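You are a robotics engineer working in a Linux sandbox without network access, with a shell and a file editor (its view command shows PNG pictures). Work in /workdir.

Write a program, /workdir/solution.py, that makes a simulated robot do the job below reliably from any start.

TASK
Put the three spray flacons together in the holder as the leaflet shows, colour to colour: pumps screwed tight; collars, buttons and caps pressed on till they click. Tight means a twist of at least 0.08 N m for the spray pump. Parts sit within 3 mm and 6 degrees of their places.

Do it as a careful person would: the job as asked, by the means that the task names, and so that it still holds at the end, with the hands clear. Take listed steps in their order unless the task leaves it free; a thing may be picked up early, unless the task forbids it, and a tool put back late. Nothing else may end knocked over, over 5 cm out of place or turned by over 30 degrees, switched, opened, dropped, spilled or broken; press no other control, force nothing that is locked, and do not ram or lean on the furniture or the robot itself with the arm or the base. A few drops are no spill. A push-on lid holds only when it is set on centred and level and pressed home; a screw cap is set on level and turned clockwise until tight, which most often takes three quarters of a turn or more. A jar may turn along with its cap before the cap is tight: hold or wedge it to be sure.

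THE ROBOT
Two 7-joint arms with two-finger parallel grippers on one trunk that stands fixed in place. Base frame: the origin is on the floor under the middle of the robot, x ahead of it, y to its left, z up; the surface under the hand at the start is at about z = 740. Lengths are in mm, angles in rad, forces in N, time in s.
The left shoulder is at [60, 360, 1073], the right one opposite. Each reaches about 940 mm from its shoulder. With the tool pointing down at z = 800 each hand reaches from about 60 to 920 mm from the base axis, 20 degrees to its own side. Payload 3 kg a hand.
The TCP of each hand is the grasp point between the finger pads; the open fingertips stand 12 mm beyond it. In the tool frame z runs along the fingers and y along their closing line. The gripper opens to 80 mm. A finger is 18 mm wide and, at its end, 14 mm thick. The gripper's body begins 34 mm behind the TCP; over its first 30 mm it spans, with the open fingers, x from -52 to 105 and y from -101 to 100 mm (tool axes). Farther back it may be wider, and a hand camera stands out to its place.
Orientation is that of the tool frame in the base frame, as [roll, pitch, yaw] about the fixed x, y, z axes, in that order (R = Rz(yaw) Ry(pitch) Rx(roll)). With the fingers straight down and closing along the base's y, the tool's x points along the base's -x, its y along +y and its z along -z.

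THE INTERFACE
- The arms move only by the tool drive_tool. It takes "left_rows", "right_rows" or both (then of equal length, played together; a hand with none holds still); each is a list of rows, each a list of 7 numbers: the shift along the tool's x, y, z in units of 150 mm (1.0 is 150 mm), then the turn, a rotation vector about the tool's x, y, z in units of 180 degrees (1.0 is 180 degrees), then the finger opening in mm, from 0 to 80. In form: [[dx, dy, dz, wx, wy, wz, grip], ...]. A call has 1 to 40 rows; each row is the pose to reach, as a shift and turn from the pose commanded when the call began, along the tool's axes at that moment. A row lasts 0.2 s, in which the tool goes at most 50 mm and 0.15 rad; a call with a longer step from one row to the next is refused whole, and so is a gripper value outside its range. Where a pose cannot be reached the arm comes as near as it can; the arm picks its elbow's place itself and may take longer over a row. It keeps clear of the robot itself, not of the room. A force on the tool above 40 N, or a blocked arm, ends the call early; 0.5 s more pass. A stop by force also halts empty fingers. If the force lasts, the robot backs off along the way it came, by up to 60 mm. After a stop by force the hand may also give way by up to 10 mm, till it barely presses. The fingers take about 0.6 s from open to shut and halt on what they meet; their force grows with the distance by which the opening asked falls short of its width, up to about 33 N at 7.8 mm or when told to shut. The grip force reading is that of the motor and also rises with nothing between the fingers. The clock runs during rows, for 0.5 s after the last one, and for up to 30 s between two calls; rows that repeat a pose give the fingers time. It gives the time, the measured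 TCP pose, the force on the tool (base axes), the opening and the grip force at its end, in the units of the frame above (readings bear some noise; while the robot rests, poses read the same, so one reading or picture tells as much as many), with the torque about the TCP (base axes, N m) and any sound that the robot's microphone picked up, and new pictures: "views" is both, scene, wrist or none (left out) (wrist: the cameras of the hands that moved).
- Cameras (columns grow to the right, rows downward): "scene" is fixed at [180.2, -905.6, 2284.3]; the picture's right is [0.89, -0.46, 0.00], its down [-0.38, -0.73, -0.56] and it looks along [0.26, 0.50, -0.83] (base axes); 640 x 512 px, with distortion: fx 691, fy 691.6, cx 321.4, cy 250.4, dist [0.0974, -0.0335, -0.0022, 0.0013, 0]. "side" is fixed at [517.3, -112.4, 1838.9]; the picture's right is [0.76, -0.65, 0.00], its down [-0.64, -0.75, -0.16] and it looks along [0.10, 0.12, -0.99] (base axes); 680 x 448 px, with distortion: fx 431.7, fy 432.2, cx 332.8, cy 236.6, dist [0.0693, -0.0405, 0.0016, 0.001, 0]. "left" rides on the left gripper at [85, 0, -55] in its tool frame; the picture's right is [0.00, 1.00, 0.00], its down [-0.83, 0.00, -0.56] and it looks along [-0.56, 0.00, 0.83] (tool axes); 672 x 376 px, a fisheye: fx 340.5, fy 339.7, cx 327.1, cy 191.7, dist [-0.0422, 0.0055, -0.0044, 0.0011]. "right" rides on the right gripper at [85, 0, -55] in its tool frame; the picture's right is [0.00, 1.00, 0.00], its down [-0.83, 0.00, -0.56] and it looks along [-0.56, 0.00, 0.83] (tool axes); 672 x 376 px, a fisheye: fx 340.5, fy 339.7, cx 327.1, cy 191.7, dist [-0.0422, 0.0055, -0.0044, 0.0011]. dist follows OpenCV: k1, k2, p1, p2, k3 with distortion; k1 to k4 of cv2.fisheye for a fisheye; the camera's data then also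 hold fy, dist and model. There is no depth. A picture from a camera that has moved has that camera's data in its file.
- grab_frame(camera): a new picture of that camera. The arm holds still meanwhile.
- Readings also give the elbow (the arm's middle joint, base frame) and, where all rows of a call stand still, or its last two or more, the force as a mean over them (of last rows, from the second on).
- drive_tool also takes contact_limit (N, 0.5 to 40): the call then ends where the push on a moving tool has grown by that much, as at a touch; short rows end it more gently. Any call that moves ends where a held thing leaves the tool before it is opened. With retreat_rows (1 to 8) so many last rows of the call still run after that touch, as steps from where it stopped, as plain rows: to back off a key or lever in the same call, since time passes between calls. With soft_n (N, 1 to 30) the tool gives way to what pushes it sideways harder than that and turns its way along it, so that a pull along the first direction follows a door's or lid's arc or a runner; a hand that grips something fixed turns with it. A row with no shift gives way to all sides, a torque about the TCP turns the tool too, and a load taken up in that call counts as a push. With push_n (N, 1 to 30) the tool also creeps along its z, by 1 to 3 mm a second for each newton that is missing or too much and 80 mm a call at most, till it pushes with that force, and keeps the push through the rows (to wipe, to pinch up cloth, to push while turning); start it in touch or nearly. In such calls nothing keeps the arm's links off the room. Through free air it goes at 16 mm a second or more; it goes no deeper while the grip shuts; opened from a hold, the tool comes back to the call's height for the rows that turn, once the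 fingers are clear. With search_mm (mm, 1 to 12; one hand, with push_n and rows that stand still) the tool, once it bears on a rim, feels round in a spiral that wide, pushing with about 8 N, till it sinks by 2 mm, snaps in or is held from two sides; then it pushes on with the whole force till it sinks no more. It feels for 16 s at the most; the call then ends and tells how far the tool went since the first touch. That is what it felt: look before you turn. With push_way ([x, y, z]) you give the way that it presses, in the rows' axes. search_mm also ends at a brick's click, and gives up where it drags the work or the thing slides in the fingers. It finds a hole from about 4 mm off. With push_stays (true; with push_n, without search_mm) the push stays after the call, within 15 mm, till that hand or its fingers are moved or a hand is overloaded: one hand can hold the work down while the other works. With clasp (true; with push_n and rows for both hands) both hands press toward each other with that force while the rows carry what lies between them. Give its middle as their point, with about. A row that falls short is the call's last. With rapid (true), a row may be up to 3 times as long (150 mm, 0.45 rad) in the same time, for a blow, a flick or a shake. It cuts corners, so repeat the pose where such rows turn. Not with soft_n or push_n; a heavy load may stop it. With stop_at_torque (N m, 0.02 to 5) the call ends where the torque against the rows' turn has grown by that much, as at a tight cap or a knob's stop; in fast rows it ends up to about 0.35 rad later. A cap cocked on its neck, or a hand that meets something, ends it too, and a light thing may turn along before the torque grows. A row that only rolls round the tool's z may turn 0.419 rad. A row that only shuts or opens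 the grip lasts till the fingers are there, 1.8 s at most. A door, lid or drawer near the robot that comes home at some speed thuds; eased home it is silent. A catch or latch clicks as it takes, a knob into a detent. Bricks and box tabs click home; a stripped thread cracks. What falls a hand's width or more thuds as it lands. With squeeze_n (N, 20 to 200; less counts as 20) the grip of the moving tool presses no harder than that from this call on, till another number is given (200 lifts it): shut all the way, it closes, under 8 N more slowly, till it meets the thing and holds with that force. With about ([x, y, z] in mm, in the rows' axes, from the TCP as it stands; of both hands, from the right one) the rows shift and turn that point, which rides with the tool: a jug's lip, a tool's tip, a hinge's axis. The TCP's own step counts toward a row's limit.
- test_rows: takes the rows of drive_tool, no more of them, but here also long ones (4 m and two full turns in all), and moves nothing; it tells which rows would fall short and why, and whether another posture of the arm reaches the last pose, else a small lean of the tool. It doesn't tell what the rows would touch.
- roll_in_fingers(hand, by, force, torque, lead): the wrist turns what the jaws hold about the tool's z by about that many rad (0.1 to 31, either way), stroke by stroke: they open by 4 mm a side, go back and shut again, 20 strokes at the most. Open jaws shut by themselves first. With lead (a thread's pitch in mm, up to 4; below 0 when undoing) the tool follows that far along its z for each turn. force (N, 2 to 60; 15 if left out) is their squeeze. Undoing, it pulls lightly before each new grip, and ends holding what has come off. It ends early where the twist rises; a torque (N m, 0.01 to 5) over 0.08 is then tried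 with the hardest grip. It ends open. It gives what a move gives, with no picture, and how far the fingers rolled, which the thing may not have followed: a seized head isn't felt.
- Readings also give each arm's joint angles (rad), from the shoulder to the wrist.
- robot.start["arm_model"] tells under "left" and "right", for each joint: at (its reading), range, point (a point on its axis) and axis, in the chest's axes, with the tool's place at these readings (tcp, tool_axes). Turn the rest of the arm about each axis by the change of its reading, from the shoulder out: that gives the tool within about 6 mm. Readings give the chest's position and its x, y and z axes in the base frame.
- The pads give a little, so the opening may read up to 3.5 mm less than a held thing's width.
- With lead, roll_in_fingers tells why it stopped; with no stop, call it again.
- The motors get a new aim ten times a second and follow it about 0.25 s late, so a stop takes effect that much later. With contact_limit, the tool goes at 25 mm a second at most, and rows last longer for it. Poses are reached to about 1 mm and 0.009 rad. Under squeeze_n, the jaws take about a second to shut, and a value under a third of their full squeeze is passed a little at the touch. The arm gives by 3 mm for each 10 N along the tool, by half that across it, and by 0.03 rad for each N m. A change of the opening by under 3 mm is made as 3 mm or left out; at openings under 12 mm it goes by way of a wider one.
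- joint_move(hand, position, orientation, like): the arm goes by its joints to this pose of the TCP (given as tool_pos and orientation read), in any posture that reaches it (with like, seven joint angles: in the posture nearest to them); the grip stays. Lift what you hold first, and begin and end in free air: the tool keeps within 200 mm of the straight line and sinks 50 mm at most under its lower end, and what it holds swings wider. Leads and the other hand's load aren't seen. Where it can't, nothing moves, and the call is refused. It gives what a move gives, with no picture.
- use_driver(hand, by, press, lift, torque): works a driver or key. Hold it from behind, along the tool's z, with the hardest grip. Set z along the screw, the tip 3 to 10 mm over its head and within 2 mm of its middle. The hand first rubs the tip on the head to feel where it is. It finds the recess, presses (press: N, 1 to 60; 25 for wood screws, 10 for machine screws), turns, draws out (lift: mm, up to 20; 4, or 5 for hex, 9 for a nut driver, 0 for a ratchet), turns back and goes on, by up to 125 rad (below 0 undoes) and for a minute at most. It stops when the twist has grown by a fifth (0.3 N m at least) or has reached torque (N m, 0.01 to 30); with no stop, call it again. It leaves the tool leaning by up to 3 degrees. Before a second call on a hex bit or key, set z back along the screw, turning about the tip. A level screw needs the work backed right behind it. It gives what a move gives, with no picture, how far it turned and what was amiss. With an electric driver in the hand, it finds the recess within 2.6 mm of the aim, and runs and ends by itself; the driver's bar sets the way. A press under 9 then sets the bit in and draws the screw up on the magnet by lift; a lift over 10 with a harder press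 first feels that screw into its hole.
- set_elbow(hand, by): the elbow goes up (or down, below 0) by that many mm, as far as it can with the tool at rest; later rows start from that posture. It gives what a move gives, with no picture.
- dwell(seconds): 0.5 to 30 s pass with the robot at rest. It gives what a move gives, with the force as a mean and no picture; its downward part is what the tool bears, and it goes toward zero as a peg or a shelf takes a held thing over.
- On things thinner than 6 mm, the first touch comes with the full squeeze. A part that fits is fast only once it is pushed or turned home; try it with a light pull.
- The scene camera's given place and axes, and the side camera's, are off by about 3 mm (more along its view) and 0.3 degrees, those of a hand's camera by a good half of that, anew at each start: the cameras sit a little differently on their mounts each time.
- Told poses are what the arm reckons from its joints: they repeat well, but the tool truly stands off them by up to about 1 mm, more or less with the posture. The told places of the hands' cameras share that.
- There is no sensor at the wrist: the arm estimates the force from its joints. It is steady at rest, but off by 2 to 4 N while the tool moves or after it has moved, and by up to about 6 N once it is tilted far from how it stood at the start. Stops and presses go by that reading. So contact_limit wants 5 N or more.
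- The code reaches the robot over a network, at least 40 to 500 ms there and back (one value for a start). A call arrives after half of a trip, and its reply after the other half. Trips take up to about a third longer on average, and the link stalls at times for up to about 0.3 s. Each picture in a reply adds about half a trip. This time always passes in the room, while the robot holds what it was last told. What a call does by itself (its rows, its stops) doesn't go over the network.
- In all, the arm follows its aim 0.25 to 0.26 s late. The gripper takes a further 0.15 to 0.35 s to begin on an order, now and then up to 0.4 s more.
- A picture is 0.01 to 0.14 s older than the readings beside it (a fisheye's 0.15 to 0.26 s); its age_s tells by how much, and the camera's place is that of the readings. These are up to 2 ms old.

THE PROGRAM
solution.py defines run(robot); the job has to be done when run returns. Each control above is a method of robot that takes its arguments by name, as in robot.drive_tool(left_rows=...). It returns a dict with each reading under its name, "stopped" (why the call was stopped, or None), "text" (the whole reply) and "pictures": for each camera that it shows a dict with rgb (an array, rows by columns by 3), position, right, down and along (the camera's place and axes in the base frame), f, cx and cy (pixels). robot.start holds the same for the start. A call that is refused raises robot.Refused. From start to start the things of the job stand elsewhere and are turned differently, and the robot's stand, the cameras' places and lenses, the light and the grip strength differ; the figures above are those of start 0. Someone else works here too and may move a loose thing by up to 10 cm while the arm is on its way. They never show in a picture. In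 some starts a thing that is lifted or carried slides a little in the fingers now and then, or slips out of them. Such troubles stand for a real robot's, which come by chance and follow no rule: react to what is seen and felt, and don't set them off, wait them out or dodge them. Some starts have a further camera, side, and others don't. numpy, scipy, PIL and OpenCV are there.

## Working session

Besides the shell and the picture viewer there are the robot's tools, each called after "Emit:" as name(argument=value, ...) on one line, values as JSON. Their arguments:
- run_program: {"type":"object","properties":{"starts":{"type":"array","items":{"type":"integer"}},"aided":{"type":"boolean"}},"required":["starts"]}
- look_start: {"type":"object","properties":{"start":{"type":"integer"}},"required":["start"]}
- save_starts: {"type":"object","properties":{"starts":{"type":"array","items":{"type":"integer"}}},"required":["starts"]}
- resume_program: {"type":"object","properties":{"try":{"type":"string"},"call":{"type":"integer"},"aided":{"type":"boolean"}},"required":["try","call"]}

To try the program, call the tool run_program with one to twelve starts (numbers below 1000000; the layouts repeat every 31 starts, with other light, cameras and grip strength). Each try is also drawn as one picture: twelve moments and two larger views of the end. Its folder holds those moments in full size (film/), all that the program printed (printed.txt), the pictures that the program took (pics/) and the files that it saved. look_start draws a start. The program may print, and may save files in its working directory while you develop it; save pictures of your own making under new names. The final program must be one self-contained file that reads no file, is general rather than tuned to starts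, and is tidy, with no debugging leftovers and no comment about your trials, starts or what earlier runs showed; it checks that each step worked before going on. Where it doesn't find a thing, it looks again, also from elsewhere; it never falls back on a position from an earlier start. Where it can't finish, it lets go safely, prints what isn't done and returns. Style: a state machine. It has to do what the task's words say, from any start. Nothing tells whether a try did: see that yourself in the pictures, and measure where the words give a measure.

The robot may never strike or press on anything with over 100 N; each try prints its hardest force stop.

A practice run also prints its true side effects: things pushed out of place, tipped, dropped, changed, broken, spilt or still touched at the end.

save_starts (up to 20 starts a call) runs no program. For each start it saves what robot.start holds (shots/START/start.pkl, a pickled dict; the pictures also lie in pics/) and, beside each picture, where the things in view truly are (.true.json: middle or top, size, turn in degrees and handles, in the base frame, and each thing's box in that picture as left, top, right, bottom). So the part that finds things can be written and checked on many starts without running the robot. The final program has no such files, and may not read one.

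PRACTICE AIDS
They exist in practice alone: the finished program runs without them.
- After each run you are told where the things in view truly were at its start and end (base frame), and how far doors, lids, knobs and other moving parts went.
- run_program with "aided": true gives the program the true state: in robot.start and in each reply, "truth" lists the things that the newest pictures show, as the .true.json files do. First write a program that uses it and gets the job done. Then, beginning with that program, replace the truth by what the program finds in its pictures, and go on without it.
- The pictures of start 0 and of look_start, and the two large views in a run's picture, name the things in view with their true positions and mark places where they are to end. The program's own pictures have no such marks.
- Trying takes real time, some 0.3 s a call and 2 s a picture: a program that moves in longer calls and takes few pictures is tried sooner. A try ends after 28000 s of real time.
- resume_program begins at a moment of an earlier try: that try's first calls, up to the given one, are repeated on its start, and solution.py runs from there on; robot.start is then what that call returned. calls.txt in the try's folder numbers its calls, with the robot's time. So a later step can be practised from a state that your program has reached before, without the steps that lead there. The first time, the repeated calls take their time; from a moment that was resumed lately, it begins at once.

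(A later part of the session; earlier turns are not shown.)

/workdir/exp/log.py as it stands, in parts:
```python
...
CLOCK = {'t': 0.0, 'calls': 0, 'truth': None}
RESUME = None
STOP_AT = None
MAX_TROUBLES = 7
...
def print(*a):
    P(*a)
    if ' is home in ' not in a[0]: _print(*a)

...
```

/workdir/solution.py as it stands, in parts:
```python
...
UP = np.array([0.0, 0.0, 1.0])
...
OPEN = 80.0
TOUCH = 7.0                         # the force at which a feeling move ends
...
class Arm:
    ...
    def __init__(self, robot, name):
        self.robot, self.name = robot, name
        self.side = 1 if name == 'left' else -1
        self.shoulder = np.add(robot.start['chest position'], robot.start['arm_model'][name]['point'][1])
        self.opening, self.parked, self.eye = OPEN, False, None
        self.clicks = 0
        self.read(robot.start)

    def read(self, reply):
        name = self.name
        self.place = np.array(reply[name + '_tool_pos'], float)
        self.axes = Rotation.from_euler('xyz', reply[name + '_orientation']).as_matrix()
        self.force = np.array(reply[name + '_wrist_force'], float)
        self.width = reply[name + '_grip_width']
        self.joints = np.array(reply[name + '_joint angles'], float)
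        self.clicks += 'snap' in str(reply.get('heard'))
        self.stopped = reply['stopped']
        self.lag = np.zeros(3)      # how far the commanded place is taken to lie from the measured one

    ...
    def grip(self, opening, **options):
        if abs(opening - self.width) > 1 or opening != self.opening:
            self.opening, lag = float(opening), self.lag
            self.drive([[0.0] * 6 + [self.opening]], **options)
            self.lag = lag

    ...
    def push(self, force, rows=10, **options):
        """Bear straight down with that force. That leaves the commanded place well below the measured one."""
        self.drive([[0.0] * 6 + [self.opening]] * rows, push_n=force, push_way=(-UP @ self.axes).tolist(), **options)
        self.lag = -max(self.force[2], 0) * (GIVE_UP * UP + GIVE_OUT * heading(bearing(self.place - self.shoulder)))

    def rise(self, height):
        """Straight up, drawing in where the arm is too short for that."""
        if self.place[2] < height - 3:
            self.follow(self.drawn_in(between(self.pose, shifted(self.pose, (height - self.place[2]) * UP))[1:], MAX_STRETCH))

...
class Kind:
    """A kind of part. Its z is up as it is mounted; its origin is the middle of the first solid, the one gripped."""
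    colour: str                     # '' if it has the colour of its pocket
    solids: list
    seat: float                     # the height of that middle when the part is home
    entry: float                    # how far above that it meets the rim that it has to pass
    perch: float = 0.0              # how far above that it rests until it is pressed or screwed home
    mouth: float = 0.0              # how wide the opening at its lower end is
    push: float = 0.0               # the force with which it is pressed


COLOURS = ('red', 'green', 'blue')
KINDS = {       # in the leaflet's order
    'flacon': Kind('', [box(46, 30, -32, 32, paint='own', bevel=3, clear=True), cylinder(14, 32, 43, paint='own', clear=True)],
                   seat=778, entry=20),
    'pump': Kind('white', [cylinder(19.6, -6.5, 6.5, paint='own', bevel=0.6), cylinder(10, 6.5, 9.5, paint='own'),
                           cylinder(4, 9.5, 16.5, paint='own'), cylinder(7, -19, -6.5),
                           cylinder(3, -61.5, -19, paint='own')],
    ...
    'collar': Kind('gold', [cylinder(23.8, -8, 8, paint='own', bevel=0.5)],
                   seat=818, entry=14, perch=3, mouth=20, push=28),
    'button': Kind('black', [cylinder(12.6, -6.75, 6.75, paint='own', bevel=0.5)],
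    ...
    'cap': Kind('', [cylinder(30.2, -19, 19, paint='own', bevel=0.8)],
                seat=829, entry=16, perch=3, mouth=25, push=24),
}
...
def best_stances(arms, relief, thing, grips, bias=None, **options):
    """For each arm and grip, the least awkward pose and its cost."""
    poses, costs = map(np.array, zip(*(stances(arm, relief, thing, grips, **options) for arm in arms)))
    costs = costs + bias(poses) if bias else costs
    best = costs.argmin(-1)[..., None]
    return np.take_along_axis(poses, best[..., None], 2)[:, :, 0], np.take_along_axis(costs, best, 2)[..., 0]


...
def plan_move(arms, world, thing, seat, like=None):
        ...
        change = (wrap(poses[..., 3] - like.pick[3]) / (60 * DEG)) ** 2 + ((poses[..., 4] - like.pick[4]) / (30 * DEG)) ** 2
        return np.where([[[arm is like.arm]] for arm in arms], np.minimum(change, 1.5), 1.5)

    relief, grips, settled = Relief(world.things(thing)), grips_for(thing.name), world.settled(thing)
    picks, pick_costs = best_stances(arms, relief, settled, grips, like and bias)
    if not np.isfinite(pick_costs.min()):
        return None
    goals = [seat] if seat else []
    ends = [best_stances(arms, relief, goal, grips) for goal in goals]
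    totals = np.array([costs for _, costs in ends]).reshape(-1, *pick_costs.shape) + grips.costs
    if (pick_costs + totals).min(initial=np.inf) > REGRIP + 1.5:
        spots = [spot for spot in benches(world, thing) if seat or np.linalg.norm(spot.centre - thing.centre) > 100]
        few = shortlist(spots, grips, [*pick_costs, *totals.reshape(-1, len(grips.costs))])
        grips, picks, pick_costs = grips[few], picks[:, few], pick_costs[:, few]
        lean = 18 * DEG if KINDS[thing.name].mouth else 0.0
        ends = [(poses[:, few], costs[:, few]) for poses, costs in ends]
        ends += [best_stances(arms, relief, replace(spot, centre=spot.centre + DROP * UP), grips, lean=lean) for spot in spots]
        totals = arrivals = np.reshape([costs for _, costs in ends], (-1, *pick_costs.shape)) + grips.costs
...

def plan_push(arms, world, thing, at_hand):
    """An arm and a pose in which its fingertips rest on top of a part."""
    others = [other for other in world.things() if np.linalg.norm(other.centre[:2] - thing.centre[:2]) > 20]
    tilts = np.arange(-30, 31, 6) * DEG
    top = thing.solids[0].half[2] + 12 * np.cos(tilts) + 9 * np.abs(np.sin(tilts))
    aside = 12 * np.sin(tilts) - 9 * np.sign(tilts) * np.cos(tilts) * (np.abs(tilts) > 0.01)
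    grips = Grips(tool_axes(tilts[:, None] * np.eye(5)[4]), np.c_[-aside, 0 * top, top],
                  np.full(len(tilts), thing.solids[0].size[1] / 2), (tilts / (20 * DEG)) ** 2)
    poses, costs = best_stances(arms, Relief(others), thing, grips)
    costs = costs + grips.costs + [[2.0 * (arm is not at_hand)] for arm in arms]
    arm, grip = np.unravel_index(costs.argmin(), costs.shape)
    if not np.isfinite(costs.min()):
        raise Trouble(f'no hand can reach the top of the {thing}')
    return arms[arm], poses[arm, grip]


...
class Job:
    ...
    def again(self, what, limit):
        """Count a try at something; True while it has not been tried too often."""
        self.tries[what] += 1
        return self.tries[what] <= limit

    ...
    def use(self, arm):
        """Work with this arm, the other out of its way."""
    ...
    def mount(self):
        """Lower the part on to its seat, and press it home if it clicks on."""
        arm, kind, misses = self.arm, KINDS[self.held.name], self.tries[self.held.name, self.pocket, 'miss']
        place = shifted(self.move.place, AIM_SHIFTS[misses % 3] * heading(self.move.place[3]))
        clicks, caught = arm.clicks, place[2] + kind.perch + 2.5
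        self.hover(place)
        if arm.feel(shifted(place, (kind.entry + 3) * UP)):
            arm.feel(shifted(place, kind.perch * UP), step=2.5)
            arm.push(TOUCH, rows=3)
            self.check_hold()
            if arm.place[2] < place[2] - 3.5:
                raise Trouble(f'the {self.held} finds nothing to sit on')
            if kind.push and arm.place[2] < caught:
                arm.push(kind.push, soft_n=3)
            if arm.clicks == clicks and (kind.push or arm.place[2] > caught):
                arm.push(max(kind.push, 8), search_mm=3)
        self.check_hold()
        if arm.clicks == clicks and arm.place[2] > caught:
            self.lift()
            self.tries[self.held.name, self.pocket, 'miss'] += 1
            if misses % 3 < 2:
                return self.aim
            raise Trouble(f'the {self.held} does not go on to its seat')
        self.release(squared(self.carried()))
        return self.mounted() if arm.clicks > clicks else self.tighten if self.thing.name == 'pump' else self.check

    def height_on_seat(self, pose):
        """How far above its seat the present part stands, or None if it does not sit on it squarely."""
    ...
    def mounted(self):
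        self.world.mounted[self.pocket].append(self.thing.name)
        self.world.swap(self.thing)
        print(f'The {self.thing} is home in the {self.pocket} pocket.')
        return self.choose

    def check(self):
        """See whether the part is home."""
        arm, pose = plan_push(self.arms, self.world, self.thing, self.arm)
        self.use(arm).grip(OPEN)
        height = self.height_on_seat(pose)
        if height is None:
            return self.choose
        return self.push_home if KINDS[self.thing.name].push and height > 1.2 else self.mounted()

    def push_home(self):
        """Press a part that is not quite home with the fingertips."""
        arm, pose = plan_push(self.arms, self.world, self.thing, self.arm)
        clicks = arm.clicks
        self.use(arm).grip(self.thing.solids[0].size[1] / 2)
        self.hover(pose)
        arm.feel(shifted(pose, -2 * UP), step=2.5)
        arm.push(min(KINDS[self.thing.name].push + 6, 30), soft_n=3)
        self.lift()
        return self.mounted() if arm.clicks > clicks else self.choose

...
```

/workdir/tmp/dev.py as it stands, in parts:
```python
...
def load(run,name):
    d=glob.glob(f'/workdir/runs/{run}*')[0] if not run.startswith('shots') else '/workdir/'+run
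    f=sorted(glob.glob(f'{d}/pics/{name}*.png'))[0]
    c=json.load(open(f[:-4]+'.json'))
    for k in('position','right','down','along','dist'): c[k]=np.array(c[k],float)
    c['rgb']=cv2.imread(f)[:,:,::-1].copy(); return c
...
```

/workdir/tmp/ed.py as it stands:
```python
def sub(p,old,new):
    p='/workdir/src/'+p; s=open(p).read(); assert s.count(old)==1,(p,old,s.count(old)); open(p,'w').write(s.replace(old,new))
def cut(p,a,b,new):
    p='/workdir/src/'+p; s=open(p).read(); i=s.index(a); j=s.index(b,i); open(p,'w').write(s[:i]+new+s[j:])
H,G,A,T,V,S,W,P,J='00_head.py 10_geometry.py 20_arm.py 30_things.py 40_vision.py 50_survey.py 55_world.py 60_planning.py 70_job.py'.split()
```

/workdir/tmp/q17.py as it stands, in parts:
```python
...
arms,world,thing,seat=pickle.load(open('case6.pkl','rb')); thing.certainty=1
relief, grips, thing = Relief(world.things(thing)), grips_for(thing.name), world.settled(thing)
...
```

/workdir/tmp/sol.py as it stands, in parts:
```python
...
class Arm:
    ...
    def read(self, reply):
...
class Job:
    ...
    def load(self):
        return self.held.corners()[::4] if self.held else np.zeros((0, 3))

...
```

```bash
cd /workdir/tmp && grep -h -B3 -A3 "search=" ../runs/02[2-4]_*/log.txt | grep "push_n\|contac" | sed 's/the force on the tool changed.*/touch/' | cut -c1-150 | awk '/search/{print prev2; print prev; print; print ""} {prev2=prev; prev=$0}' | head -150
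```

```text
[263 622]     r 10 contac=7.0 -> [749.7  14.2 838.3] F [-2.7  1.   0.4] Mz 0.04 w 22.8 STOP  touch
[264 623]     r 3 push_n=7.0 -> [749.5  14.4 838. ] F [-3.3  0.2  6.3] Mz 0.03 w 22.8  
[265 626]     r 10 push_n=28 search=3 -> [749.3  14.2 824.9] F [-3.7  1.6  2. ] Mz 0.07 w 22.8 STOP  it sank and bears again, or is held from two side

[285 664]     r 10 contac=7.0 -> [720.5 -55.1 837.5] F [-1.7  0.6  0.2] Mz 0.07 w 23.1 STOP  touch
[286 666]     r 3 push_n=7.0 -> [720.6 -55.9 832. ] F [-0.6 -0.5  0.2] Mz 0.07 w 23.1  
[287 683]     r 10 push_n=28 search=3 -> [721.9 -55.5 826.5] F [-5.7  2.8  7.3] Mz 0.07 w 23.1  

[409 938]     r 11 contac=7.0 -> [749.4  15.7 857.1] F [0.1 3.9 0.2] Mz -0.22 w 28.7 STOP  touch
[410 939]     r 3 push_n=7.0 -> [749.4  15.9 856.9] F [-1.3  2.8  6.9] Mz -0.21 w 28.7  
[411 942]     r 10 push_n=24 search=3 -> [748.2  15.5 842.8] F [-1.2  2.   1.8] Mz 0.02 w 28.7 STOP  it sank and bears again, or is held from two side

[478 1107]     r 11 contac=7.0 -> [ 695.2 -127.4  857.9] F [-0.9 -0.5  2.3] Mz 0.11 w 28.7 STOP  touch
[479 1108]     r 3 push_n=7.0 -> [ 695.1 -127.4  857.8] F [-1.8 -0.5  6.8] Mz 0.11 w 28.7  
[480 1112]     r 10 push_n=24 search=3 -> [ 695.  -127.2  844.1] F [-3.  -1.3  3.6] Mz -0.13 w 28.7 STOP  it sank and bears again, or is held from two

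[494 999]     l 11 contac=7.0 -> [731.5 119.  858.8] F [-1.2  2.5  0.8] Mz 0.02 w 28.8 STOP  touch
[495 1000]     l 3 push_n=7.0 -> [731.5 119.  858.6] F [-2.5  2.7  6.4] Mz 0.02 w 28.8  
[496 1003]     l 10 push_n=24 search=3 -> [731.2 118.8 844.8] F [-1.2  1.8  4. ] Mz -0.11 w 28.8 STOP  it sank and bears again, or is held from two si

[281 663]     r 10 contac=7.0 -> [791.   50.4 840.8] F [0.8 1.3 1.1] Mz -0.07 w 23.2 STOP  touch
[282 664]     r 3 push_n=7.0 -> [790.6  50.8 834.9] F [ 1.7 -1.2  1.1] Mz 0.04 w 23.2  
[283 682]     r 10 push_n=28 search=3 -> [790.4  50.  829.7] F [1.5 2.7 7.6] Mz -0.12 w 23.2  

[525 1143]     r 11 contac=7.0 -> [ 768.9 -100.7  835.4] F [-2.6  0.8  3.3] Mz 0.0 w 29.1 STOP  touch
[526 1144]     r 3 push_n=7.0 -> [ 768.2 -100.7  832.9] F [-1.   1.1  3.3] Mz 0.15 w 29.1  
[527 1162]     r 10 push_n=24 search=3 -> [ 770.2 -101.5  823.3] F [-3.6  0.5 10.2] Mz 0.06 w 29.1  

[137 283]     r 14 contac=7.0 -> [693.2  88.9 815.1] F [ 0.3 -1.  -1.4] Mz -0.1 w 29.7 STOP  touch
[138 284]     r 3 push_n=7.0 -> [693.1  88.8 815.1] F [-2.5 -2.   6. ] Mz -0.13 w 29.7  
[139 301]     r 10 push_n=8 search=3 -> [692.1  89.3 815.1] F [-0.4 -3.6  5.2] Mz -1.01 w 29.7  

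[147 314]     r 14 contac=7.0 -> [691.4  87.7 823.2] F [-1.4  0.5  0.9] Mz -0.18 w 29.7 STOP  touch
[148 315]     r 3 push_n=7.0 -> [691.4  87.6 823.2] F [-1.5  0.8  5.5] Mz -0.12 w 29.7  
[149 319]     r 10 push_n=8 search=3 -> [692.1  87.9 815.1] F [-1.5  1.  -2.1] Mz 0.0 w 29.7 STOP  it sank and bears again, or is held from two sides;

[157 332]     r 14 contac=7.0 -> [694.   90.1 824.1] F [ 1.4 -1.  -0.6] Mz 0.0 w 29.7 STOP  touch
[158 333]     r 3 push_n=7.0 -> [694.4  90.4 824.1] F [-0.7 -1.   5.1] Mz -0.13 w 29.7  
[159 339]     r 10 push_n=8 search=3 -> [692.4  90.1 815. ] F [-0.3 -0.4 -0.5] Mz -0.13 w 29.7 STOP  it sank and bears again, or is held from two side

[207 435]     r 13 contac=7.0 -> [692.1  88.4 815. ] F [-0.9 -0.1  0.1] Mz -0.23 w 29.7 STOP  touch
[208 437]     r 3 push_n=7.0 -> [691.7  88.4 815. ] F [-0.1 -2.8  5.8] Mz -0.13 w 29.7  
[209 445]     r 10 push_n=8 search=3 -> [688.3  89.4 814.9] F [-0.5 -0.9 -1.1] Mz -0.13 w 29.7 STOP  it sank and bears again, or is held from two side

[217 458]     r 14 contac=7.0 -> [688.1  88.4 823.7] F [-0.4 -0.1  0.1] Mz -0.09 w 29.7 STOP  touch
[218 459]     r 3 push_n=7.0 -> [688.3  88.6 823.6] F [-0.9 -1.   7. ] Mz -0.08 w 29.7  
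[219 463]     r 10 push_n=8 search=3 -> [688.7  89.1 815.1] F [ 1.2  1.1 -1. ] Mz -0.23 w 29.7 STOP  it sank and bears again, or is held from two side

[227 476]     r 14 contac=7.0 -> [691.4  91.8 824. ] F [-0.3 -0.1 -0.5] Mz -0.07 w 29.7 STOP  touch
[228 477]     r 3 push_n=7.0 -> [691.6  91.9 823.7] F [-0.5 -2.9  7.9] Mz 0.04 w 29.7  
[229 484]     r 10 push_n=8 search=3 -> [692.1  87.2 814.9] F [ 0.1 -0.1 -0.5] Mz -0.05 w 29.7 STOP  it sank and bears again, or is held from two side

[275 581]     r 14 contac=7.0 -> [691.5  88.  815.1] F [-0.6 -1.9  0.7] Mz 0.06 w 30.0 STOP  touch
[276 582]     r 3 push_n=7.0 -> [692.  87. 815.] F [-2.5 -1.7  8.2] Mz -0.1 w 30.0  
[277 599]     r 10 push_n=8 search=3 -> [692.7  87.2 815.3] F [-3.6 -3.9  5.9] Mz -0.8 w 29.7  

[285 612]     r 14 contac=7.0 -> [690.2  85.3 824.1] F [ 1.  -0.6  0.1] Mz 0.03 w 29.7 STOP  touch
[286 614]     r 3 push_n=7.0 -> [690.4  85.5 824. ] F [ 0.7 -1.   6.2] Mz 0.05 w 29.7  
[287 617]     r 10 push_n=8 search=3 -> [689.8  85.  815.1] F [-0.5  0.7  0. ] Mz -0.13 w 29.7 STOP  it sank and bears again, or is held from two side

[295 630]     r 14 contac=7.0 -> [693.5  87.8 824.1] F [-1.  -1.1  0.2] Mz -0.09 w 29.7 STOP  touch
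[296 632]     r 3 push_n=7.0 -> [693.   87.7 824. ] F [-2.  -1.9  4.7] Mz -0.22 w 29.7  
[297 637]     r 10 push_n=8 search=3 -> [692.7  85.5 815. ] F [-1.7  0.7 -1. ] Mz -0.15 w 29.7 STOP  it sank and bears again, or is held from two side

[344 732]     r 13 contac=7.0 -> [691.9  86.7 815.5] F [-0.1  0.5 -0.5] Mz -0.17 w 29.7 STOP  touch
[345 734]     r 3 push_n=7.0 -> [691.9  86.6 815.5] F [-1.9 -0.7  5.8] Mz -0.16 w 29.7  
[346 750]     r 10 push_n=8 search=3 -> [689.7  87.3 815.3] F [7.1 1.2 5.9] Mz -0.1 w 29.7  

[354 763]     r 14 contac=7.0 -> [686.6  84.9 824.2] F [ 0.4 -0.2 -0.4] Mz -0.17 w 29.7 STOP  touch
[355 765]     r 3 push_n=7.0 -> [686.6  85.9 823.8] F [-0.1 -0.7  6.1] Mz -0.11 w 29.7  
[356 768]     r 10 push_n=8 search=3 -> [688.3  84.5 815.6] F [-1.2  0.4 -2.2] Mz -0.12 w 29.7 STOP  it sank and bears again, or is held from two side

[364 782]     r 14 contac=7.0 -> [689.7  88.3 824.4] F [-0.5 -1.3 -0.8] Mz -0.13 w 29.7 STOP  touch
[365 783]     r 3 push_n=7.0 -> [689.8  88.4 824.1] F [-1.4 -2.8  6.8] Mz -0.09 w 29.7  
[366 788]     r 10 push_n=8 search=3 -> [689.   86.3 815.6] F [-0.9 -0.6  0. ] Mz 0.07 w 29.7 STOP  it sank and bears again, or is held from two sides

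[412 883]     r 14 contac=7.0 -> [688.   86.  815.4] F [-0.9 -2.1  0.5] Mz 0.04 w 30.0 STOP  touch
[413 884]     r 3 push_n=7.0 -> [688.   86.  815.4] F [-2.6 -3.5  6.6] Mz 0.05 w 30.0  
[414 901]     r 10 push_n=8 search=3 -> [690.2  82.9 815.6] F [ 2.1 -4.5  7.5] Mz 0.18 w 29.7  

[422 914]     r 14 contac=7.0 -> [689.7  81.1 823.9] F [-0.8  0.1 -2.1] Mz -0.12 w 29.7 STOP  touch
[423 915]     r 3 push_n=7.0 -> [689.8  81.2 823.9] F [1.2 0.9 5.8] Mz -0.16 w 29.7  
[424 919]     r 10 push_n=8 search=3 -> [689.5  81.7 815.2] F [-0.2 -0.1 -1.2] Mz -0.15 w 29.7 STOP  it sank and bears again, or is held from two side

[432 932]     r 14 contac=7.0 -> [692.3  84.3 824.3] F [-1.1 -0.7 -0.4] Mz -0.06 w 29.7 STOP  touch
[433 934]     r 3 push_n=7.0 -> [692.8  84.4 824.2] F [-0.9 -1.3  5.9] Mz -0.37 w 29.7  
[434 942]     r 10 push_n=8 search=3 -> [690.1  83.  815.2] F [ 0.2 -0.6 -0.2] Mz -0.17 w 29.7 STOP  it sank and bears again, or is held from two side

[480 1038]     r 14 contac=7.0 -> [690.9  83.1 814.6] F [-0.7  0.1 -0.9] Mz -0.1 w 30.0 STOP  touch
[481 1039]     r 3 push_n=7.0 -> [690.9  83.1 814.6] F [-2.3 -1.3  7. ] Mz -0.1 w 30.0  
[482 1056]     r 10 push_n=8 search=3 -> [690.3  81.8 814.6] F [ 3.  -8.5  7.1] Mz -0.1 w 29.7  

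[490 1070]     r 14 contac=7.0 -> [684.8  80.  823.5] F [ 1.3 -0.1 -1.1] Mz -0.04 w 29.7 STOP  touch
[491 1071]     r 3 push_n=7.0 -> [685.5  79.4 823.3] F [ 0.3 -1.2  8.1] Mz -0.1 w 29.7  
[492 1078]     r 10 push_n=8 search=3 -> [687.4  83.2 814.4] F [ 0.8 -1.3 -0.1] Mz -0.05 w 29.7 STOP  it sank and bears again, or is held from two sid

[500 1091]     r 14 contac=7.0 -> [688.6  84.  823.8] F [-0.2 -1.8 -1.5] Mz -0.06 w 29.7 STOP  touch
[501 1093]     r 3 push_n=7.0 -> [689.1  84.4 823.5] F [-0.9  0.1  7.5] Mz -0.22 w 29.7  
[502 1098]     r 10 push_n=8 search=3 -> [686.5  84.  814.7] F [ 1.7 -2.1 -0.8] Mz -0.01 w 29.7 STOP  it sank and bears again, or is held from two sid

[549 1195]     r 14 contac=7.0 -> [685.5  81.9 815. ] F [-0.9 -0.2 -0.6] Mz -0.08 w 30.0 STOP  touch
[550 1196]     r 3 push_n=7.0 -> [685.5  81.9 815. ] F [-2.7 -1.3  7.3] Mz -0.09 w 30.0  
[551 1213]     r 10 push_n=8 search=3 -> [683.2  82.  814.8] F [ 2.7 -6.2  7.3] Mz -0.09 w 29.7  

[559 1226]     r 14 contac=7.0 -> [681.8  82.  823.4] F [-0.5 -0.6 -0.3] Mz -0.11 w 29.7 STOP  touch
[560 1228]     r 3 push_n=7.0 -> [682.1  82.2 823.3] F [-0.8 -1.   6.1] Mz -0.1 w 29.7  
[561 1231]     r 10 push_n=8 search=3 -> [681.7  82.8 814.8] F [ 0.3  0.1 -1.4] Mz -0.11 w 29.7 STOP  it sank and bears again, or is held from two sid

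[569 1244]     r 14 contac=7.0 -> [684.1  84.9 823.8] F [-0.2 -1.1 -1.5] Mz -0.07 w 29.7 STOP  touch
[570 1246]     r 3 push_n=7.0 -> [684.3  84.5 823.7] F [-0.3  0.3  8.6] Mz -0.22 w 29.7  
[571 1250]     r 10 push_n=8 search=3 -> [683.7  82.7 814.8] F [-0.6  1.4 -1. ] Mz -0.26 w 29.7 STOP  it sank and bears again, or is held from two sid

[253 518]     r 3 push_n=7.0 -> [750.5 114.9 825.8] F [0.  0.2 5.6] Mz -0.07 w 23.4  
[254 521]     r 10 push_n=28 soft_n=3 -> [751.3 115.6 823.4] F [-2.1  0.4 28.8] Mz -0.09 w 23.2  
[255 538]     r 10 push_n=28 search=3 -> [752.1 116.7 823.9] F [-4.7 -1.9  7.8] Mz 0.06 w 23.2  

[274 624]     r 10 contac=7.0 -> [661.2 143.2 837.5] F [0.1 0.7 0.6] Mz -0.04 w 22.8 STOP  touch
[275 626]     r 3 push_n=7.0 -> [660.6 142.4 832.7] F [0.6 1.2 0. ] Mz -0.02 w 22.8  
[276 644]     r 10 push_n=28 search=3 -> [660.5 141.7 826.7] F [0.2 1.9 8. ] Mz 0.13 w 22.8  

[472 1080]     l 11 contac=7.0 -> [666.1 145.  858.5] F [ 1.2 -1.4 -0.5] Mz -0.31 w 29.2 STOP  touch
[473 1082]     l 3 push_n=7.0 -> [666.2 145.3 854.8] F [ 0.7 -0.9 -0.5] Mz -0.14 w 29.2  
[474 1087]     l 10 push_n=24 search=3 -> [665.9 143.4 845. ] F [-0.8 -1.1  1.2] Mz -0.11 w 29.2 STOP  it sank and bears again, or is held from two si

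[37 73]     l 14 contac=7.0 -> [804.5 106.3 824. ] F [ 0.9 -0.1 -1.1] Mz 0.12 w 29.9 STOP  touch
[38 74]     l 3 push_n=7.0 -> [804.6 106.2 823.8] F [-0.4  0.9  5.7] Mz 0.05 w 29.9  
[39 78]     l 10 push_n=8 search=3 -> [804.3 108.1 805.2] F [ 1.8 -1.6 -1. ] Mz 0.06 w 29.9 STOP  it sank and bears again, or is held from two sides; 

[508 1036]     r 11 contac=7.0 -> [637.9 125.8 845.9] F [ 0.  -2.2  2.4] Mz 0.19 w 29.2 STOP  touch
[509 1037]     r 3 push_n=7.0 -> [637.8 125.  842.9] F [ 1.9 -1.9  2.2] Mz 0.11 w 29.2  
[510 1044]     r 10 push_n=24 search=3 -> [637.6 126.9 832.1] F [ 1.2 -2.6  4.9] Mz -0.05 w 29.2 STOP  it sank and bears again, or is held from two si

[37 78]     l 14 contac=7.0 -> [820.5  75.6 813.3] F [-0.8  1.1  1.6] Mz 0.12 w 29.7  
[38 79]     l 3 push_n=7.0 -> [820.3  75.7 813.2] F [-0.5  1.5  6. ] Mz 0.01 w 29.7  
[39 84]     l 10 push_n=8 search=3 -> [821.2  75.3 813.6] F [-3.   1.4 -1.5] Mz 0.02 w 29.7 STOP  it sank and bears again, or is held from two sides; 

[299 635]     r 10 contac=7.0 -> [743.9  60.9 838.6] F [-0.3  0.2 -0.3] Mz -0.07 w 23.1 STOP  touch
[300 637]     r 3 push_n=7.0 -> [744.2  60.9 837.6] F [-1.3  0.   6.1] Mz -0.07 w 23.1  
[301 640]     r 10 push_n=28 search=3 -> [743.5  60.3 824.5] F [-1.3 -1.3  0.2] Mz -0.05 w 23.1 STOP  it sank and bears again, or is held from two sid

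[606 1249]     r 11 contac=7.0 -> [672.5  40.9 858.5] F [ 0.1  0.2 -0.4] Mz 0.0 w 28.5 STOP  touch
[607 1251]     r 3 push_n=7.0 -> [672.2  41.1 853.7] F [-0.1  1.7 -0.4] Mz -0.06 w 28.5  
[608 1253]     r 10 push_n=24 search=3 -> [672.1  41.2 844.9] F [-2.  -0.7  1.1] Mz -0.18 w 28.5 STOP  it sank and bears again, or is held from two si

[297 631]     r 10 contac=7.0 -> [617.6 198.7 837.8] F [-1.2 -2.4  0.9] Mz -0.07 w 23.5 STOP  touch
[298 632]     r 3 push_n=7.0 -> [618.1 198.  833.1] F [-0.5 -2.2  3.1] Mz -0.13 w 23.5  
[299 650]     r 10 push_n=28 search=3 -> [616.6 199.6 827.3] F [-1.9 -4.1  9.5] Mz -0.12 w 23.5  

[415 889]     l 11 contac=7.0 -> [767.3 229.2 853.5] F [ 2.4 -2.2  1. ] Mz -0.34 w 28.9 STOP  touch
[416 890]     l 3 push_n=7.0 -> [767.5 229.7 852.5] F [ 1.6 -2.5  2.3] Mz -0.22 w 28.9  
```

```bash
cd /workdir/tmp && grep -ho "HEARD.*" ../runs/0[12]*/log.txt | sort | uniq -c; for r in 023_start11 023_start6; do echo == $r; grep -B6 -A3 "HEARD.*pop" ../runs/$r/log.txt | sed 's/the force on the tool changed.*/touch/' | cut -c1-170; done; for r in 022_start4 023_start19 023_start20 024_start27; do echo == $r; grep -B5 -A5 "] CHECK.*\(collar\|button\|cap\)" ../runs/$r/log.txt | grep "push_n\|CHECK\|HEIGHT\|seen" | cut -c1-150; done
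```

```text
      3 HEARD pop
    278 HEARD snap
      6 HEARD thud
      2 HEARD thud, thud
== 023_start11
[254 524]   placing (785.9 97.6 826.3 | 35 27) goal [787.9  99.1 816.9] base-pocket [0.3 0.1]
[254 524] MOUNT blue gold collar j3 -0.4
[256 529]     r 7 contac=7.0 -> [786.1  97.3 843.3] F [-3.2 -1.2  3.1] Mz 0.06 w 23.7  
[257 531]     r 10 contac=7.0 -> [786.1  97.7 829. ] F [-1.6 -1.7  2.6] Mz 0.19 w 23.7  
[258 533]     r 3 push_n=7.0 -> [786.1  98.2 828.2] F [-1.7 -2.   7.5] Mz 0.23 w 23.7  
[259 535]     r 10 push_n=28 soft_n=3 -> [786.4  98.3 824.5] F [ 0.2 -4.6 26.5] Mz 0.18 w 23.7  HEARD snap
[260 537]     r 1  -> [786.4  98.6 825.5] F [-2.2 -1.3  2.2] Mz 0.01 w 33.7  HEARD pop
[261 539] The gold collar is home in the blue pocket.
[261 539]   plan right (725.3 -266.2 761.1 | 1 -18) -> (712.6 111.7 825.3 | 170 -18) w24 cost 0.6  1.4s
[261 539] APPROACH green gold collar j3 -0.3
== 023_start6
[525 1226]   in hand blue cap [12.3  0.1 -1.9] ax[ 0.88  0.01 -0.47] sc0.84 ce0.80 shift [-0.  -0.  -0.4] turn [ 0.  -1.3  0. ]
[525 1226]   placing (648.0 34.1 816.8 | 142 -62) goal [651.1  31.5 828.5] base-pocket [-0.1  0.4]
[525 1226] MOUNT blue blue cap j3 -0.9
[527 1232]     r 10 contac=7.0 -> [649.7  32.8 835.9] F [ 2.1  1.  -4.2] Mz 0.05 w 29.1  
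[528 1234]     r 11 contac=7.0 -> [649.8  32.8 832.2] F [ 2.4 -0.1 -1.6] Mz 0.05 w 29.1 STOP  touch
[529 1235]     r 3 push_n=7.0 -> [650.1  32.8 830.7] F [ 0.8 -1.1  5.3] Mz 0.14 w 29.1  
[530 1239]     r 10 push_n=24 search=3 -> [649.7  33.3 823.6] F [-0.9 -0.2 -1.5] Mz 0.18 w 28.4 STOP  it sank and bears again, or is held from two sides; the commanded po
[531 1241] AIM blue blue cap j3 -0.8
[535 1246]   holder [713.7 -11.2 740.1] 142.0 sc0.51 moved [ 0.3 -0.1  0.5]  ERR[ 0.7 -0.2  0.1] tilt0
[535 1246]   in hand blue cap [14.6 -0.2  3.9] ax[ 1.    0.   -0.07] sc0.45 ce0.80 shift [ 2.3 -0.3  5.8] turn [ -0.  -23.9  -0.1]
== 022_start4
[282 664]     r 3 push_n=7.0 -> [790.6  50.8 834.9] F [ 1.7 -1.2  1.1] Mz 0.04 w 23.2  
[283 682]     r 10 push_n=28 search=3 -> [790.4  50.  829.7] F [1.5 2.7 7.6] Mz -0.12 w 23.2  
[285 685] CHECK red gold collar j3 0.0
[290 690]   seen gold collar [785.4  48.5 819.5] ax[0. 0. 1.] sc0.88 ce0.58 moved [-1.2  0.1  0.2]  ERR[ 0.4 -1.5  0.5] tilt0
[290 690]   HEIGHT 1.62
[526 1144]     r 3 push_n=7.0 -> [ 768.2 -100.7  832.9] F [-1.   1.1  3.3] Mz 0.15 w 29.1  
[527 1162]     r 10 push_n=24 search=3 -> [ 770.2 -101.5  823.3] F [-3.6  0.5 10.2] Mz 0.06 w 29.1  
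[529 1166] CHECK blue blue cap j3 1.2
[536 1180]   seen blue cap [769.  -98.7 829. ] ax[0. 0. 1.] sc0.60 ce0.31 moved [-0.8 -0.1 -1.3]  ERR[ 0.   0.3 -1. ] tilt0
[536 1180]   HEIGHT 0.62
== 023_start19
[298 632]     r 3 push_n=7.0 -> [618.1 198.  833.1] F [-0.5 -2.2  3.1] Mz -0.13 w 23.5  
[299 650]     r 10 push_n=28 search=3 -> [616.6 199.6 827.3] F [-1.9 -4.1  9.5] Mz -0.12 w 23.5  
[301 654] CHECK blue gold collar j3 0.6
[307 664]   seen gold collar [618.  198.4 819.2] ax[0. 0. 1.] sc0.81 ce0.53 moved [ 0.9 -1.1  0.1]  ERR[-0.   0.4  0.2] tilt0
[307 664]   HEIGHT 0.86
== 023_start20
[371 774]     r 3 push_n=7.0 -> [676.9 -32.9 851.8] F [-1.4  0.9  7.5] Mz 0.13 w 12.0  
[372 782]     r 10 push_n=13 search=3 -> [674.1 -32.8 845.7] F [-0.7  0.   0.8] Mz 0.01 w 12.0 STOP  it sank and bears again, or is held from two side
[374 784] CHECK red black button j3 0.7
[381 798]   seen black button [674.4 -33.  836.5] ax[0. 0. 1.] sc0.87 ce0.47 moved [ 0.5 -0.5  1.1]  ERR[ 0.4 -0.   0.5] tilt7
[381 798]   HEIGHT 0.28
== 024_start27
[285 650]     r 3 push_n=7.0 -> [798.6 -41.7 829.5] F [-0.6  1.3  7.6] Mz -0.1 w 23.5  
[286 652]     r 10 push_n=28 soft_n=3 -> [799.  -41.4 823. ] F [-1.9 -0.6 28. ] Mz -0.2 w 23.5  
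[287 669]     r 10 push_n=28 search=3 -> [795.7 -43.6 823.8] F [3.8 4.1 8.7] Mz -0.06 w 23.5  
[289 672] CHECK red gold collar j3 0.5
[295 683]   seen gold collar [795.  -42.  817.5] ax[0. 0. 1.] sc0.88 ce0.54 moved [1.9 1.  5. ]  ERR[-1.  -0.  -1.5] tilt0
[295 683]   HEIGHT 1.09
```

```bash
cd /workdir/tmp && grep -h "grab_frame\|joint_move" ../runs/02*/log.txt | head; cat > q25.py <<'EOF'
import pickle,gzip,glob,sys,numpy as np
np.set_printoptions(precision=1,suppress=True,linewidth=200)
def calls(r): return pickle.load(gzip.open(glob.glob(f'/workdir/runs/{r}')[0]+'/log.pkl.gz'))['calls']
if __name__=='__main__':
  for c,st,h,row,opts,rd,stop in calls(sys.argv[1]):
    if int(sys.argv[2])<=c<=int(sys.argv[3]): print(c,st,h[0],np.array(row[:3])*150,row[6],opts,np.array(rd['_tool_pos'] if '_tool_pos' in rd else rd['tool_pos']),np.array(rd['wrist_force']),np.array(rd['moment'])*10,np.degrees(rd['orientation']),rd['grip_width'],rd['gripper_force'],(stop or '')[-30:])
EOF
python q25.py 024_start18 288 293; python q25.py 024_start18 309 314; python q25.py 023_start11 257 262; grep -B4 -A1 "HEARD.*pop" ../runs/023_start6/log.txt | cut -c1-150 | tail -3
```

```text
288 mount r [ 2.9 -0.  13.9] 0.0 {'contact_limit': 7.0} [742.6  61.6 828.9] [-0.8 -1.1  0.2] [ 2.4 -0.8  1.9] [-179.8   11.7 -141.9] 22.8 36.8 
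289 mount r [0. 0. 0.] 0.0 {'push_n': 7.0} [743.1  62.  827.6] [-2.7 -3.   7.7] [2.4 0.4 1.6] [-179.8   11.8 -141.9] 22.8 37.2 
290 mount r [0. 0. 0.] 0.0 {'push_n': 28, 'soft_n': 3} [742.6  62.1 826.3] [-1.3 -1.5 27.7] [ 1.2 -0.4  0.4] [-179.4   12.5 -142.2] 22.8 36.4 
291 mount r [0. 0. 0.] 32.8 {} [742.7  61.8 826.3] [-0.3  1.  -0.8] [ 0.4 -1.4 -0.2] [-179.4   12.4 -142.2] 32.9 0.1 
292 mount r [-14.4  -0.9 -51.4] 32.8 {} [742.3  62.  858.8] [-1.3  0.  -2.6] [ 1.3 -1.5 -1.1] [ 179.8   11.  -142.3] 32.9 0.0 
293 approach r [0. 0. 0.] 80.0 {} [742.4  62.1 858.8] [-1.3  0.1 -2.7] [ 1.3 -1.5 -1.1] [ 179.8   11.  -142.4] 79.4 0.1 
309 mount r [-0.5 -0.  14. ] 0.0 {'contact_limit': 7.0} [681.2  13.5 827.1] [-0.6 -0.4 -0.7] [ 0.6 -1.2  1.3] [-179.9   -1.6 -142.6] 23.5 37.0 
310 mount r [0. 0. 0.] 0.0 {'push_n': 7.0} [681.7  14.1 824.8] [-2.   0.   5.9] [ 1.  -4.   0.5] [-179.9   -1.2 -142.6] 23.5 36.7 
311 mount r [0. 0. 0.] 0.0 {'push_n': 28, 'soft_n': 3} [682.5  14.6 823. ] [-3.3 -1.5 28.8] [-0.9 -3.5  0.7] [-179.9   -0.3 -142.5] 23.5 36.4 
312 mount r [0. 0. 0.] 33.5 {} [683.2  14.6 823.8] [ 0.3  1.  -2.4] [-0.4 -2.2  0.5] [-179.9   -0.3 -142.5] 33.4 0.1 
313 mount r [ -2.9  -0.4 -55.3] 33.5 {} [682.6  14.7 858.4] [-1.3 -1.2 -2.5] [ 1.2 -3.6 -0.8] [ 179.9   -1.7 -142.6] 33.4 0.0 
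314 approach r [0. 0. 0.] 80.0 {} [682.7  14.8 858.4] [-1.3 -1.2 -2.1] [ 1.5 -4.  -1.5] [ 179.9   -1.7 -142.9] 79.9 0.1 
257 mount r [ 6.3  0.2 12.5] 0.0 {'contact_limit': 7.0} [786.1  97.7 829. ] [-1.6 -1.7  2.6] [-0.7  0.   1.9] [ 180.    27.5 -145.1] 23.7 33.1 
258 mount r [0. 0. 0.] 0.0 {'push_n': 7.0} [786.1  98.2 828.2] [-1.7 -2.   7.5] [0.  0.  2.3] [ 180.    27.7 -145.1] 23.7 33.2 
259 mount r [0. 0. 0.] 0.0 {'push_n': 28, 'soft_n': 3} [786.4  98.3 824.5] [ 0.2 -4.6 26.5] [2.7 0.1 1.8] [-179.9   28.3 -145.1] 23.7 33.5 
260 mount r [0. 0. 0.] 33.7 {} [786.4  98.6 825.5] [-2.2 -1.3  2.2] [-0.2 -1.8  0.1] [-179.9   28.3 -145.1] 33.7 0.0 
261 mount r [-27.7  -0.2 -45.3] 33.7 {} [786.3  98.8 857.5] [-1.  -0.7  1.2] [0.4 0.7 0.1] [-179.8   26.7 -145.1] 33.7 0.1 
262 approach r [0. 0. 0.] 80.0 {} [786.7  98.8 857.7] [-1.7 -0.4  0.9] [-0.7 -0.5  1.5] [-179.8   26.8 -145.1] 79.9 0.0 
[529 1235]     r 3 push_n=7.0 -> [650.1  32.8 830.7] F [ 0.8 -1.1  5.3] Mz 0.14 w 29.1  
[530 1239]     r 10 push_n=24 search=3 -> [649.7  33.3 823.6] F [-0.9 -0.2 -1.5] Mz 0.18 w 28.4 STOP  it sank and bears again, or is held from two sid
[531 1241] AIM blue blue cap j3 -0.8
```

```bash
cd /workdir/tmp && cat > q26.py <<'EOF'
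from q25 import *
import re
from scipy.spatial.transform import Rotation as R
out={28:[],13:[],24:[]}
for d in sorted(glob.glob('/workdir/runs/'+(sys.argv[1] if len(sys.argv)>1 else '02[0-9]')+'_*')):
    try: C=calls(d.split('/')[-1])
    except Exception: continue
    heard={int(m[1]):m[2] for m in re.finditer(r'^\[(\d+) .*HEARD (.*)$',open(d+'/log.txt').read(),re.M)}
    for k,(c,st,h,row,opts,rd,stop) in enumerate(C):
        if st=='mount' and 'soft_n' in opts and opts['push_n'] in out:
            ax=R.from_euler('xyz',rd['orientation']).as_matrix(); tip=rd['tool_pos'][2]+(np.array([[9,0,12],[-9,0,12]])@ax[2]).min()
            out[opts['push_n']].append((tip,C[k-1][5]['tool_pos'][2]-rd['tool_pos'][2],rd['wrist_force'][2],np.degrees(np.arccos(-ax[2,2])),rd['gripper_force'],heard.get(c-1,'')+'/'+heard.get(c,'-')+'/'+heard.get(c+1,''),d.split('/')[-1],c))
for n,L in out.items():
    L.sort(); print('push',n,len(L),'tip pct',np.percentile([x[0] for x in L],[0,10,50,90,100]),'sink pct',np.percentile([x[1] for x in L],[0,10,50,90,100]))
    for i,x in enumerate(L):
        if i<(14 if n==28 else 3) or x[5] not in('/snap/','snap/-/'): print('  tip %.1f sink %.1f F %.0f tilt %.0f grip %.0f'%x[:5],*x[5:])
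EOF
python q26.py
```

```text
push 28 86 tip pct [808.7 810.1 810.8 812.1 813. ] sink pct [1.1 1.6 2.4 3.9 6.5]
  tip 808.7 sink 6.5 F 28 tilt 20 grip 33 /-/ 024_start27 286
  tip 808.8 sink 2.4 F 29 tilt 23 grip 28 /-/ 022_start8 254
  tip 809.2 sink 3.1 F 28 tilt 31 grip 36 /snap/ 020_start3 351
  tip 809.3 sink 3.2 F 27 tilt 34 grip 33 /snap/ 024_start27 339
  tip 809.7 sink 3.7 F 26 tilt 28 grip 34 /snap/pop 023_start11 259
  tip 809.8 sink 3.0 F 27 tilt 17 grip 30 /snap/ 023_start19 254
  tip 810.0 sink 3.3 F 28 tilt 13 grip 38 /snap/ 022_start9 309
  tip 810.0 sink 2.9 F 28 tilt 12 grip 33 /snap/ 024_start27 316
  tip 810.1 sink 1.9 F 28 tilt 19 grip 28 /snap/ 023_start17 281
  tip 810.1 sink 1.3 F 27 tilt 13 grip 35 /snap/ 024_start29 281
  tip 810.2 sink 1.7 F 27 tilt 20 grip 42 /snap/ 020_start28 282
  tip 810.2 sink 2.4 F 28 tilt 12 grip 36 /snap/ 020_start3 328
  tip 810.2 sink 3.5 F 28 tilt 11 grip 37 /snap/ 022_start6 285
  tip 810.2 sink 3.4 F 27 tilt 14 grip 31 /snap/ 024_start30 284
  tip 811.0 sink 1.8 F 29 tilt 0 grip 36 /snap/pop 024_start18 311
push 13 93 tip pct [826.6 829.8 831.1 832.4 834.4] sink pct [-0.1  0.   0.2  1.2  3.8]
  tip 826.6 sink -0.1 F 12 tilt 47 grip 36 snap/-/ 020_start3 508
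  tip 826.7 sink 1.2 F 12 tilt 60 grip 28 /snap/ 023_start17 444
  tip 827.0 sink 0.2 F 14 tilt 54 grip 44 snap/-/ 023_start16 471
push 24 78 tip pct [812.  821.  829.  831.7 833.5] sink pct [0.1 0.3 1.2 1.4 6.3]
  tip 812.0 sink 1.8 F 24 tilt 60 grip 34 /snap/ 023_start20 423
  tip 813.7 sink 0.9 F 25 tilt 48 grip 36 /snap/ 020_start3 533
  tip 814.5 sink 1.1 F 25 tilt 61 grip 32 /snap/ 022_start7 403
```

```bash
cd /workdir && ls exp tmp | tr '\n' ' '; cat build.py; grep -l RESUME tmp/* exp/* 2>/dev/null
```

```text
exp: c1.py e1.py e2.py e3.py e4.py e5.py e6.py e7.py e8.py e9.py lib.py log.py  tmp: a.png a1.py a2.py a3.py a4.py a5.py b.png c.png cal.pkl calib.py calib2.py calib3.py calib4.py cams.pkl case6.pkl cases.pkl d.png d1.txt d2.txt data.py dev.py dropsim.py dump.py e1.py e10.py e11.py e12.py e13.py e2.py e3.py e4.py e5.py e6.py e7.py e8.py e9.py ed.py ev.py ev2.py fa.py inhand.pkl jobsim.py js.txt leaf.png lg.py lt.sh m.png m_016_start6.png m_017_start25.png m_017_start3.png m_017_start9.png mont.py o.png p1.txt p2.txt plansim.py q1.py q10.py q11.py q12.py q13.py q14.py q15.py q16.py q17.py q18.py q19.py q2.py q20.py q21.py q22.py q23.py q24.py q25.py q26.py q3.py q4.py q5.py q6.py q7.py q8.py q9.py r1.txt r2.txt s1.py s2.py s3.py sol.py stat.py sv.py sv2.py t1.py t10.py t11.py t12.py t13.py t14.py t15.py t16.py t2.py t3.py t4.py t5.py t6.py t7.py t8.py t9.py t_log.py v1.py w0.pkl w1.pkl w2.pkl w3.pkl import glob,sys
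parts=[open(f).read().strip('\n') for f in sorted(glob.glob('/workdir/src/*.py'))+sys.argv[1:]]
open('/workdir/solution.py','w').write('\n\n\n'.join(parts)+'\n')
if len(sys.argv)==1: open('/workdir/tmp/sol.py','w').write('\n\n\n'.join(parts)+'\n')
exp/log.py
```

```bash
cd /workdir/tmp && cat > e1.py <<'EOF'
from ed import *
sub(A,"        self.clicks += 'snap' in str(reply.get('heard'))\n",
      "        self.clicks += str(reply.get('heard')).count('snap') - str(reply.get('heard')).count('pop')\n")
sub(A,"        self.clicks = 0\n","        self.clicks = 0             # catches heard to take, less those heard to let go\n")
sub(A,'''    def rise(self, height):''','''    def bear(self, floor):
        """Sink under a light push until the hand bears on something, or is below that height."""
        height = np.inf
        while floor < self.place[2] < height - 2.5:
            height = self.place[2]
            self.push(TOUCH, rows=3)

    def rise(self, height):''')
sub(T,'''    push: float = 0.0               # the force with which it is pressed
''','''    push: float = 0.0               # the force with which it is pressed
    creep: float = 0.0              # how far the fingers may slide down it meanwhile
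''')
sub(T,"seat=818, entry=14, perch=3, mouth=20, push=28)","seat=818, entry=14, perch=3, mouth=20, push=28, creep=2.5)")
sub(T,"seat=829, entry=16, perch=3, mouth=25, push=24)","seat=829, entry=16, perch=3, mouth=25, push=24, creep=1.5)")
sub(P,"    ends = [best_stances(arms, relief, goal, grips) for goal in goals]\n",
      "    ends = [best_stances(arms, relief, replace(goal, centre=goal.centre - KINDS[goal.name].creep * UP), grips) for goal in goals]\n")
sub(P,"np.full(len(tilts), thing.solids[0].size[1] / 2), (tilts","np.full(len(tilts), push_opening(thing)), (tilts")
sub(P,'''def plan_push(arms''','''def push_opening(thing):
    """The opening at which both fingertips rest on a part's top, clear of a pump's stem."""
    return min(thing.solids[0].size[1] - 8, 16)


def plan_push(arms''')
sub(J,"self.use(arm).grip(self.thing.solids[0].size[1] / 2)","self.use(arm).grip(push_opening(self.thing))")
sub(J,'''            arm.push(TOUCH, rows=3)
''','''            arm.bear(place[2] - 3.5)
''')
sub(J,'''            if kind.push and arm.place[2] < caught:
                arm.push(kind.push, soft_n=3)
            if arm.clicks == clicks and (kind.push or arm.place[2] > caught):
                arm.push(max(kind.push, 8), search_mm=3)
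''','''            if arm.clicks == clicks and arm.place[2] > caught:
                arm.push(max(kind.push, 8), search_mm=3)
            if arm.clicks == clicks and arm.place[2] < caught and kind.push:
                arm.push(kind.push, soft_n=3)
''')
cut(J,"    def check(self):","    def push_home(self):",'''    def check(self):
        """See whether the part is home. One that has yet to click is pressed again even if it looks so."""
        name = self.thing.name
        arm, pose = plan_push(self.arms, self.world, self.thing, self.arm)
        self.use(arm).grip(OPEN)
        height = self.height_on_seat(pose)
        if height is None:
            return self.choose
        if KINDS[name].push:
            if self.again((name, self.pocket, 'press'), 3) or height > 1.2:
                return self.push_home
            print(f'The {self.thing} goes no deeper under a firm push, but it was not heard to click.')
        return self.mounted()

''')
sub(J,'"""Press a part that is not quite home with the fingertips."""','"""Press a part on with the fingertips until it clicks."""')
EOF
python e1.py && cd .. && python build.py && cat > tmp/res.py <<'EOF'
# python res.py RUN CALL [STATE] [stop-expr] : dev build that resumes the job state stored at (or before) that call
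import sys,gzip,pickle,glob,subprocess
run,call=sys.argv[1],int(sys.argv[2]); name=sys.argv[3] if len(sys.argv)>3 and sys.argv[3]!='-' else None
L=pickle.load(gzip.open(glob.glob(f'/workdir/runs/{run}')[0]+'/log.pkl.gz'))
c,n,b=[x for x in L['states'] if x[0]<=call and name in(None,x[1])][-1]
s=open('/workdir/exp/log.py').read().replace('RESUME = None',f'RESUME = ({c}, {n!r}, {b!r})')
if len(sys.argv)>4: s=s.replace('STOP_AT = None','STOP_AT = lambda job, state: '+sys.argv[4])
open('/workdir/tmp/res_log.py','w').write(s); subprocess.run(['python','/workdir/build.py','/workdir/tmp/res_log.py']); print('resume at call',c,n)
EOF
python tmp/res.py 024_start18 306 mount "len(job.world.mounted['red'])>2"; grep -n "def _run" -A3 solution.py | cut -c1-100
```

```text
resume at call 306 mount
1848:def _run(self, state=None):
1849-    state = state or self.survey
1850-    while state:
1851-        CLOCK['state'] = state.__name__
```

Emit:
resume_program(try="024_start18", call=306, aided=true)

```text
start 18: the program ran to its end; ended at 696 s after 29 calls; force stops 0; side effects: none; picture: runs/025_start18/film.png
truly, at the start (base frame, mm): flacon holder middle [682.0, 10.0, 753.0], turned 39.0 degrees; red flacon middle [739.0, 250.0, 783.0], turned 73.0 degrees; green flacon middle [680.0, 308.0, 783.0], turned 25.0 degrees; blue flacon middle [636.0, 210.0, 783.0], turned 94.0 degrees; spray pump middle [803.0, 370.0, 790.0], turned -92.0 degrees; gold collar middle [710.0, -459.0, 754.0], turned -105.0 degrees; black push button middle [613.0, -305.0, 753.0], turned 115.0 degrees; red flacon cap middle [803.0, -427.0, 761.0], turned -64.0 degrees; spray pump middle [801.0, 300.0, 790.0], turned -92.0 degrees; gold collar middle [768.0, -183.0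, 748.0], turned 80.0 degrees; black push button middle [691.0, -425.0, 753.0], turned 99.0 degrees; green flacon cap middle [638.0, -175.0, 755.0], turned -114.0 degrees; spray pump middle [799.0, 230.0, 790.0], turned -92.0 degrees; gold collar middle [643.0, -385.0, 754.0], turned -47.0 degrees; black push button middle [856.0, -289.0, 747.0], turned -112.0 degrees; blue flacon cap middle [794.0, -250.0, 761.0], turned -73.0 degrees
truly, at the end (base frame, mm): flacon holder middle [684.0, 10.0, 753.0], turned 38.0 degrees; red flacon middle [622.0, -32.0, 783.0], turned 37.0 degrees; green flacon middle [681.0, 14.0, 783.0], turned -143.0 degrees; blue flacon middle [740.0, 61.0, 783.0], turned 38.0 degrees; spray pump middle [622.0, -32.0, 795.0], turned 104.0 degrees; gold collar middle [740.0, 61.0, 818.0], turned -159.0 degrees; black push button middle [613.0, -305.0, 753.0], turned 115.0 degrees; red flacon cap middle [802.0, -428.0, 761.0], turned -122.0 degrees; spray pump middle [681.0, 14.0, 795.0], turned 124.0 degrees; gold collar middle [622.0, -32.0, 818.0], turned 90.0 degrees; black push button middle [691.0, -425.0, 753.0], turned 99.0 degrees; green flacon cap middle [638.0, -175.0, 755.0], turned -114.0 degrees; spray pump middle [740.0, 61.0, 795.0], turned 122.0 degrees; gold collar middle [681.0, 14.0, 818.0], turned -21.0 degrees; black push button middle [856.0, -289.0, 747.0], turned -112.0 degrees; blue flacon cap middle [797.0, -252.0, 761.0], turned -27.0 degrees
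```

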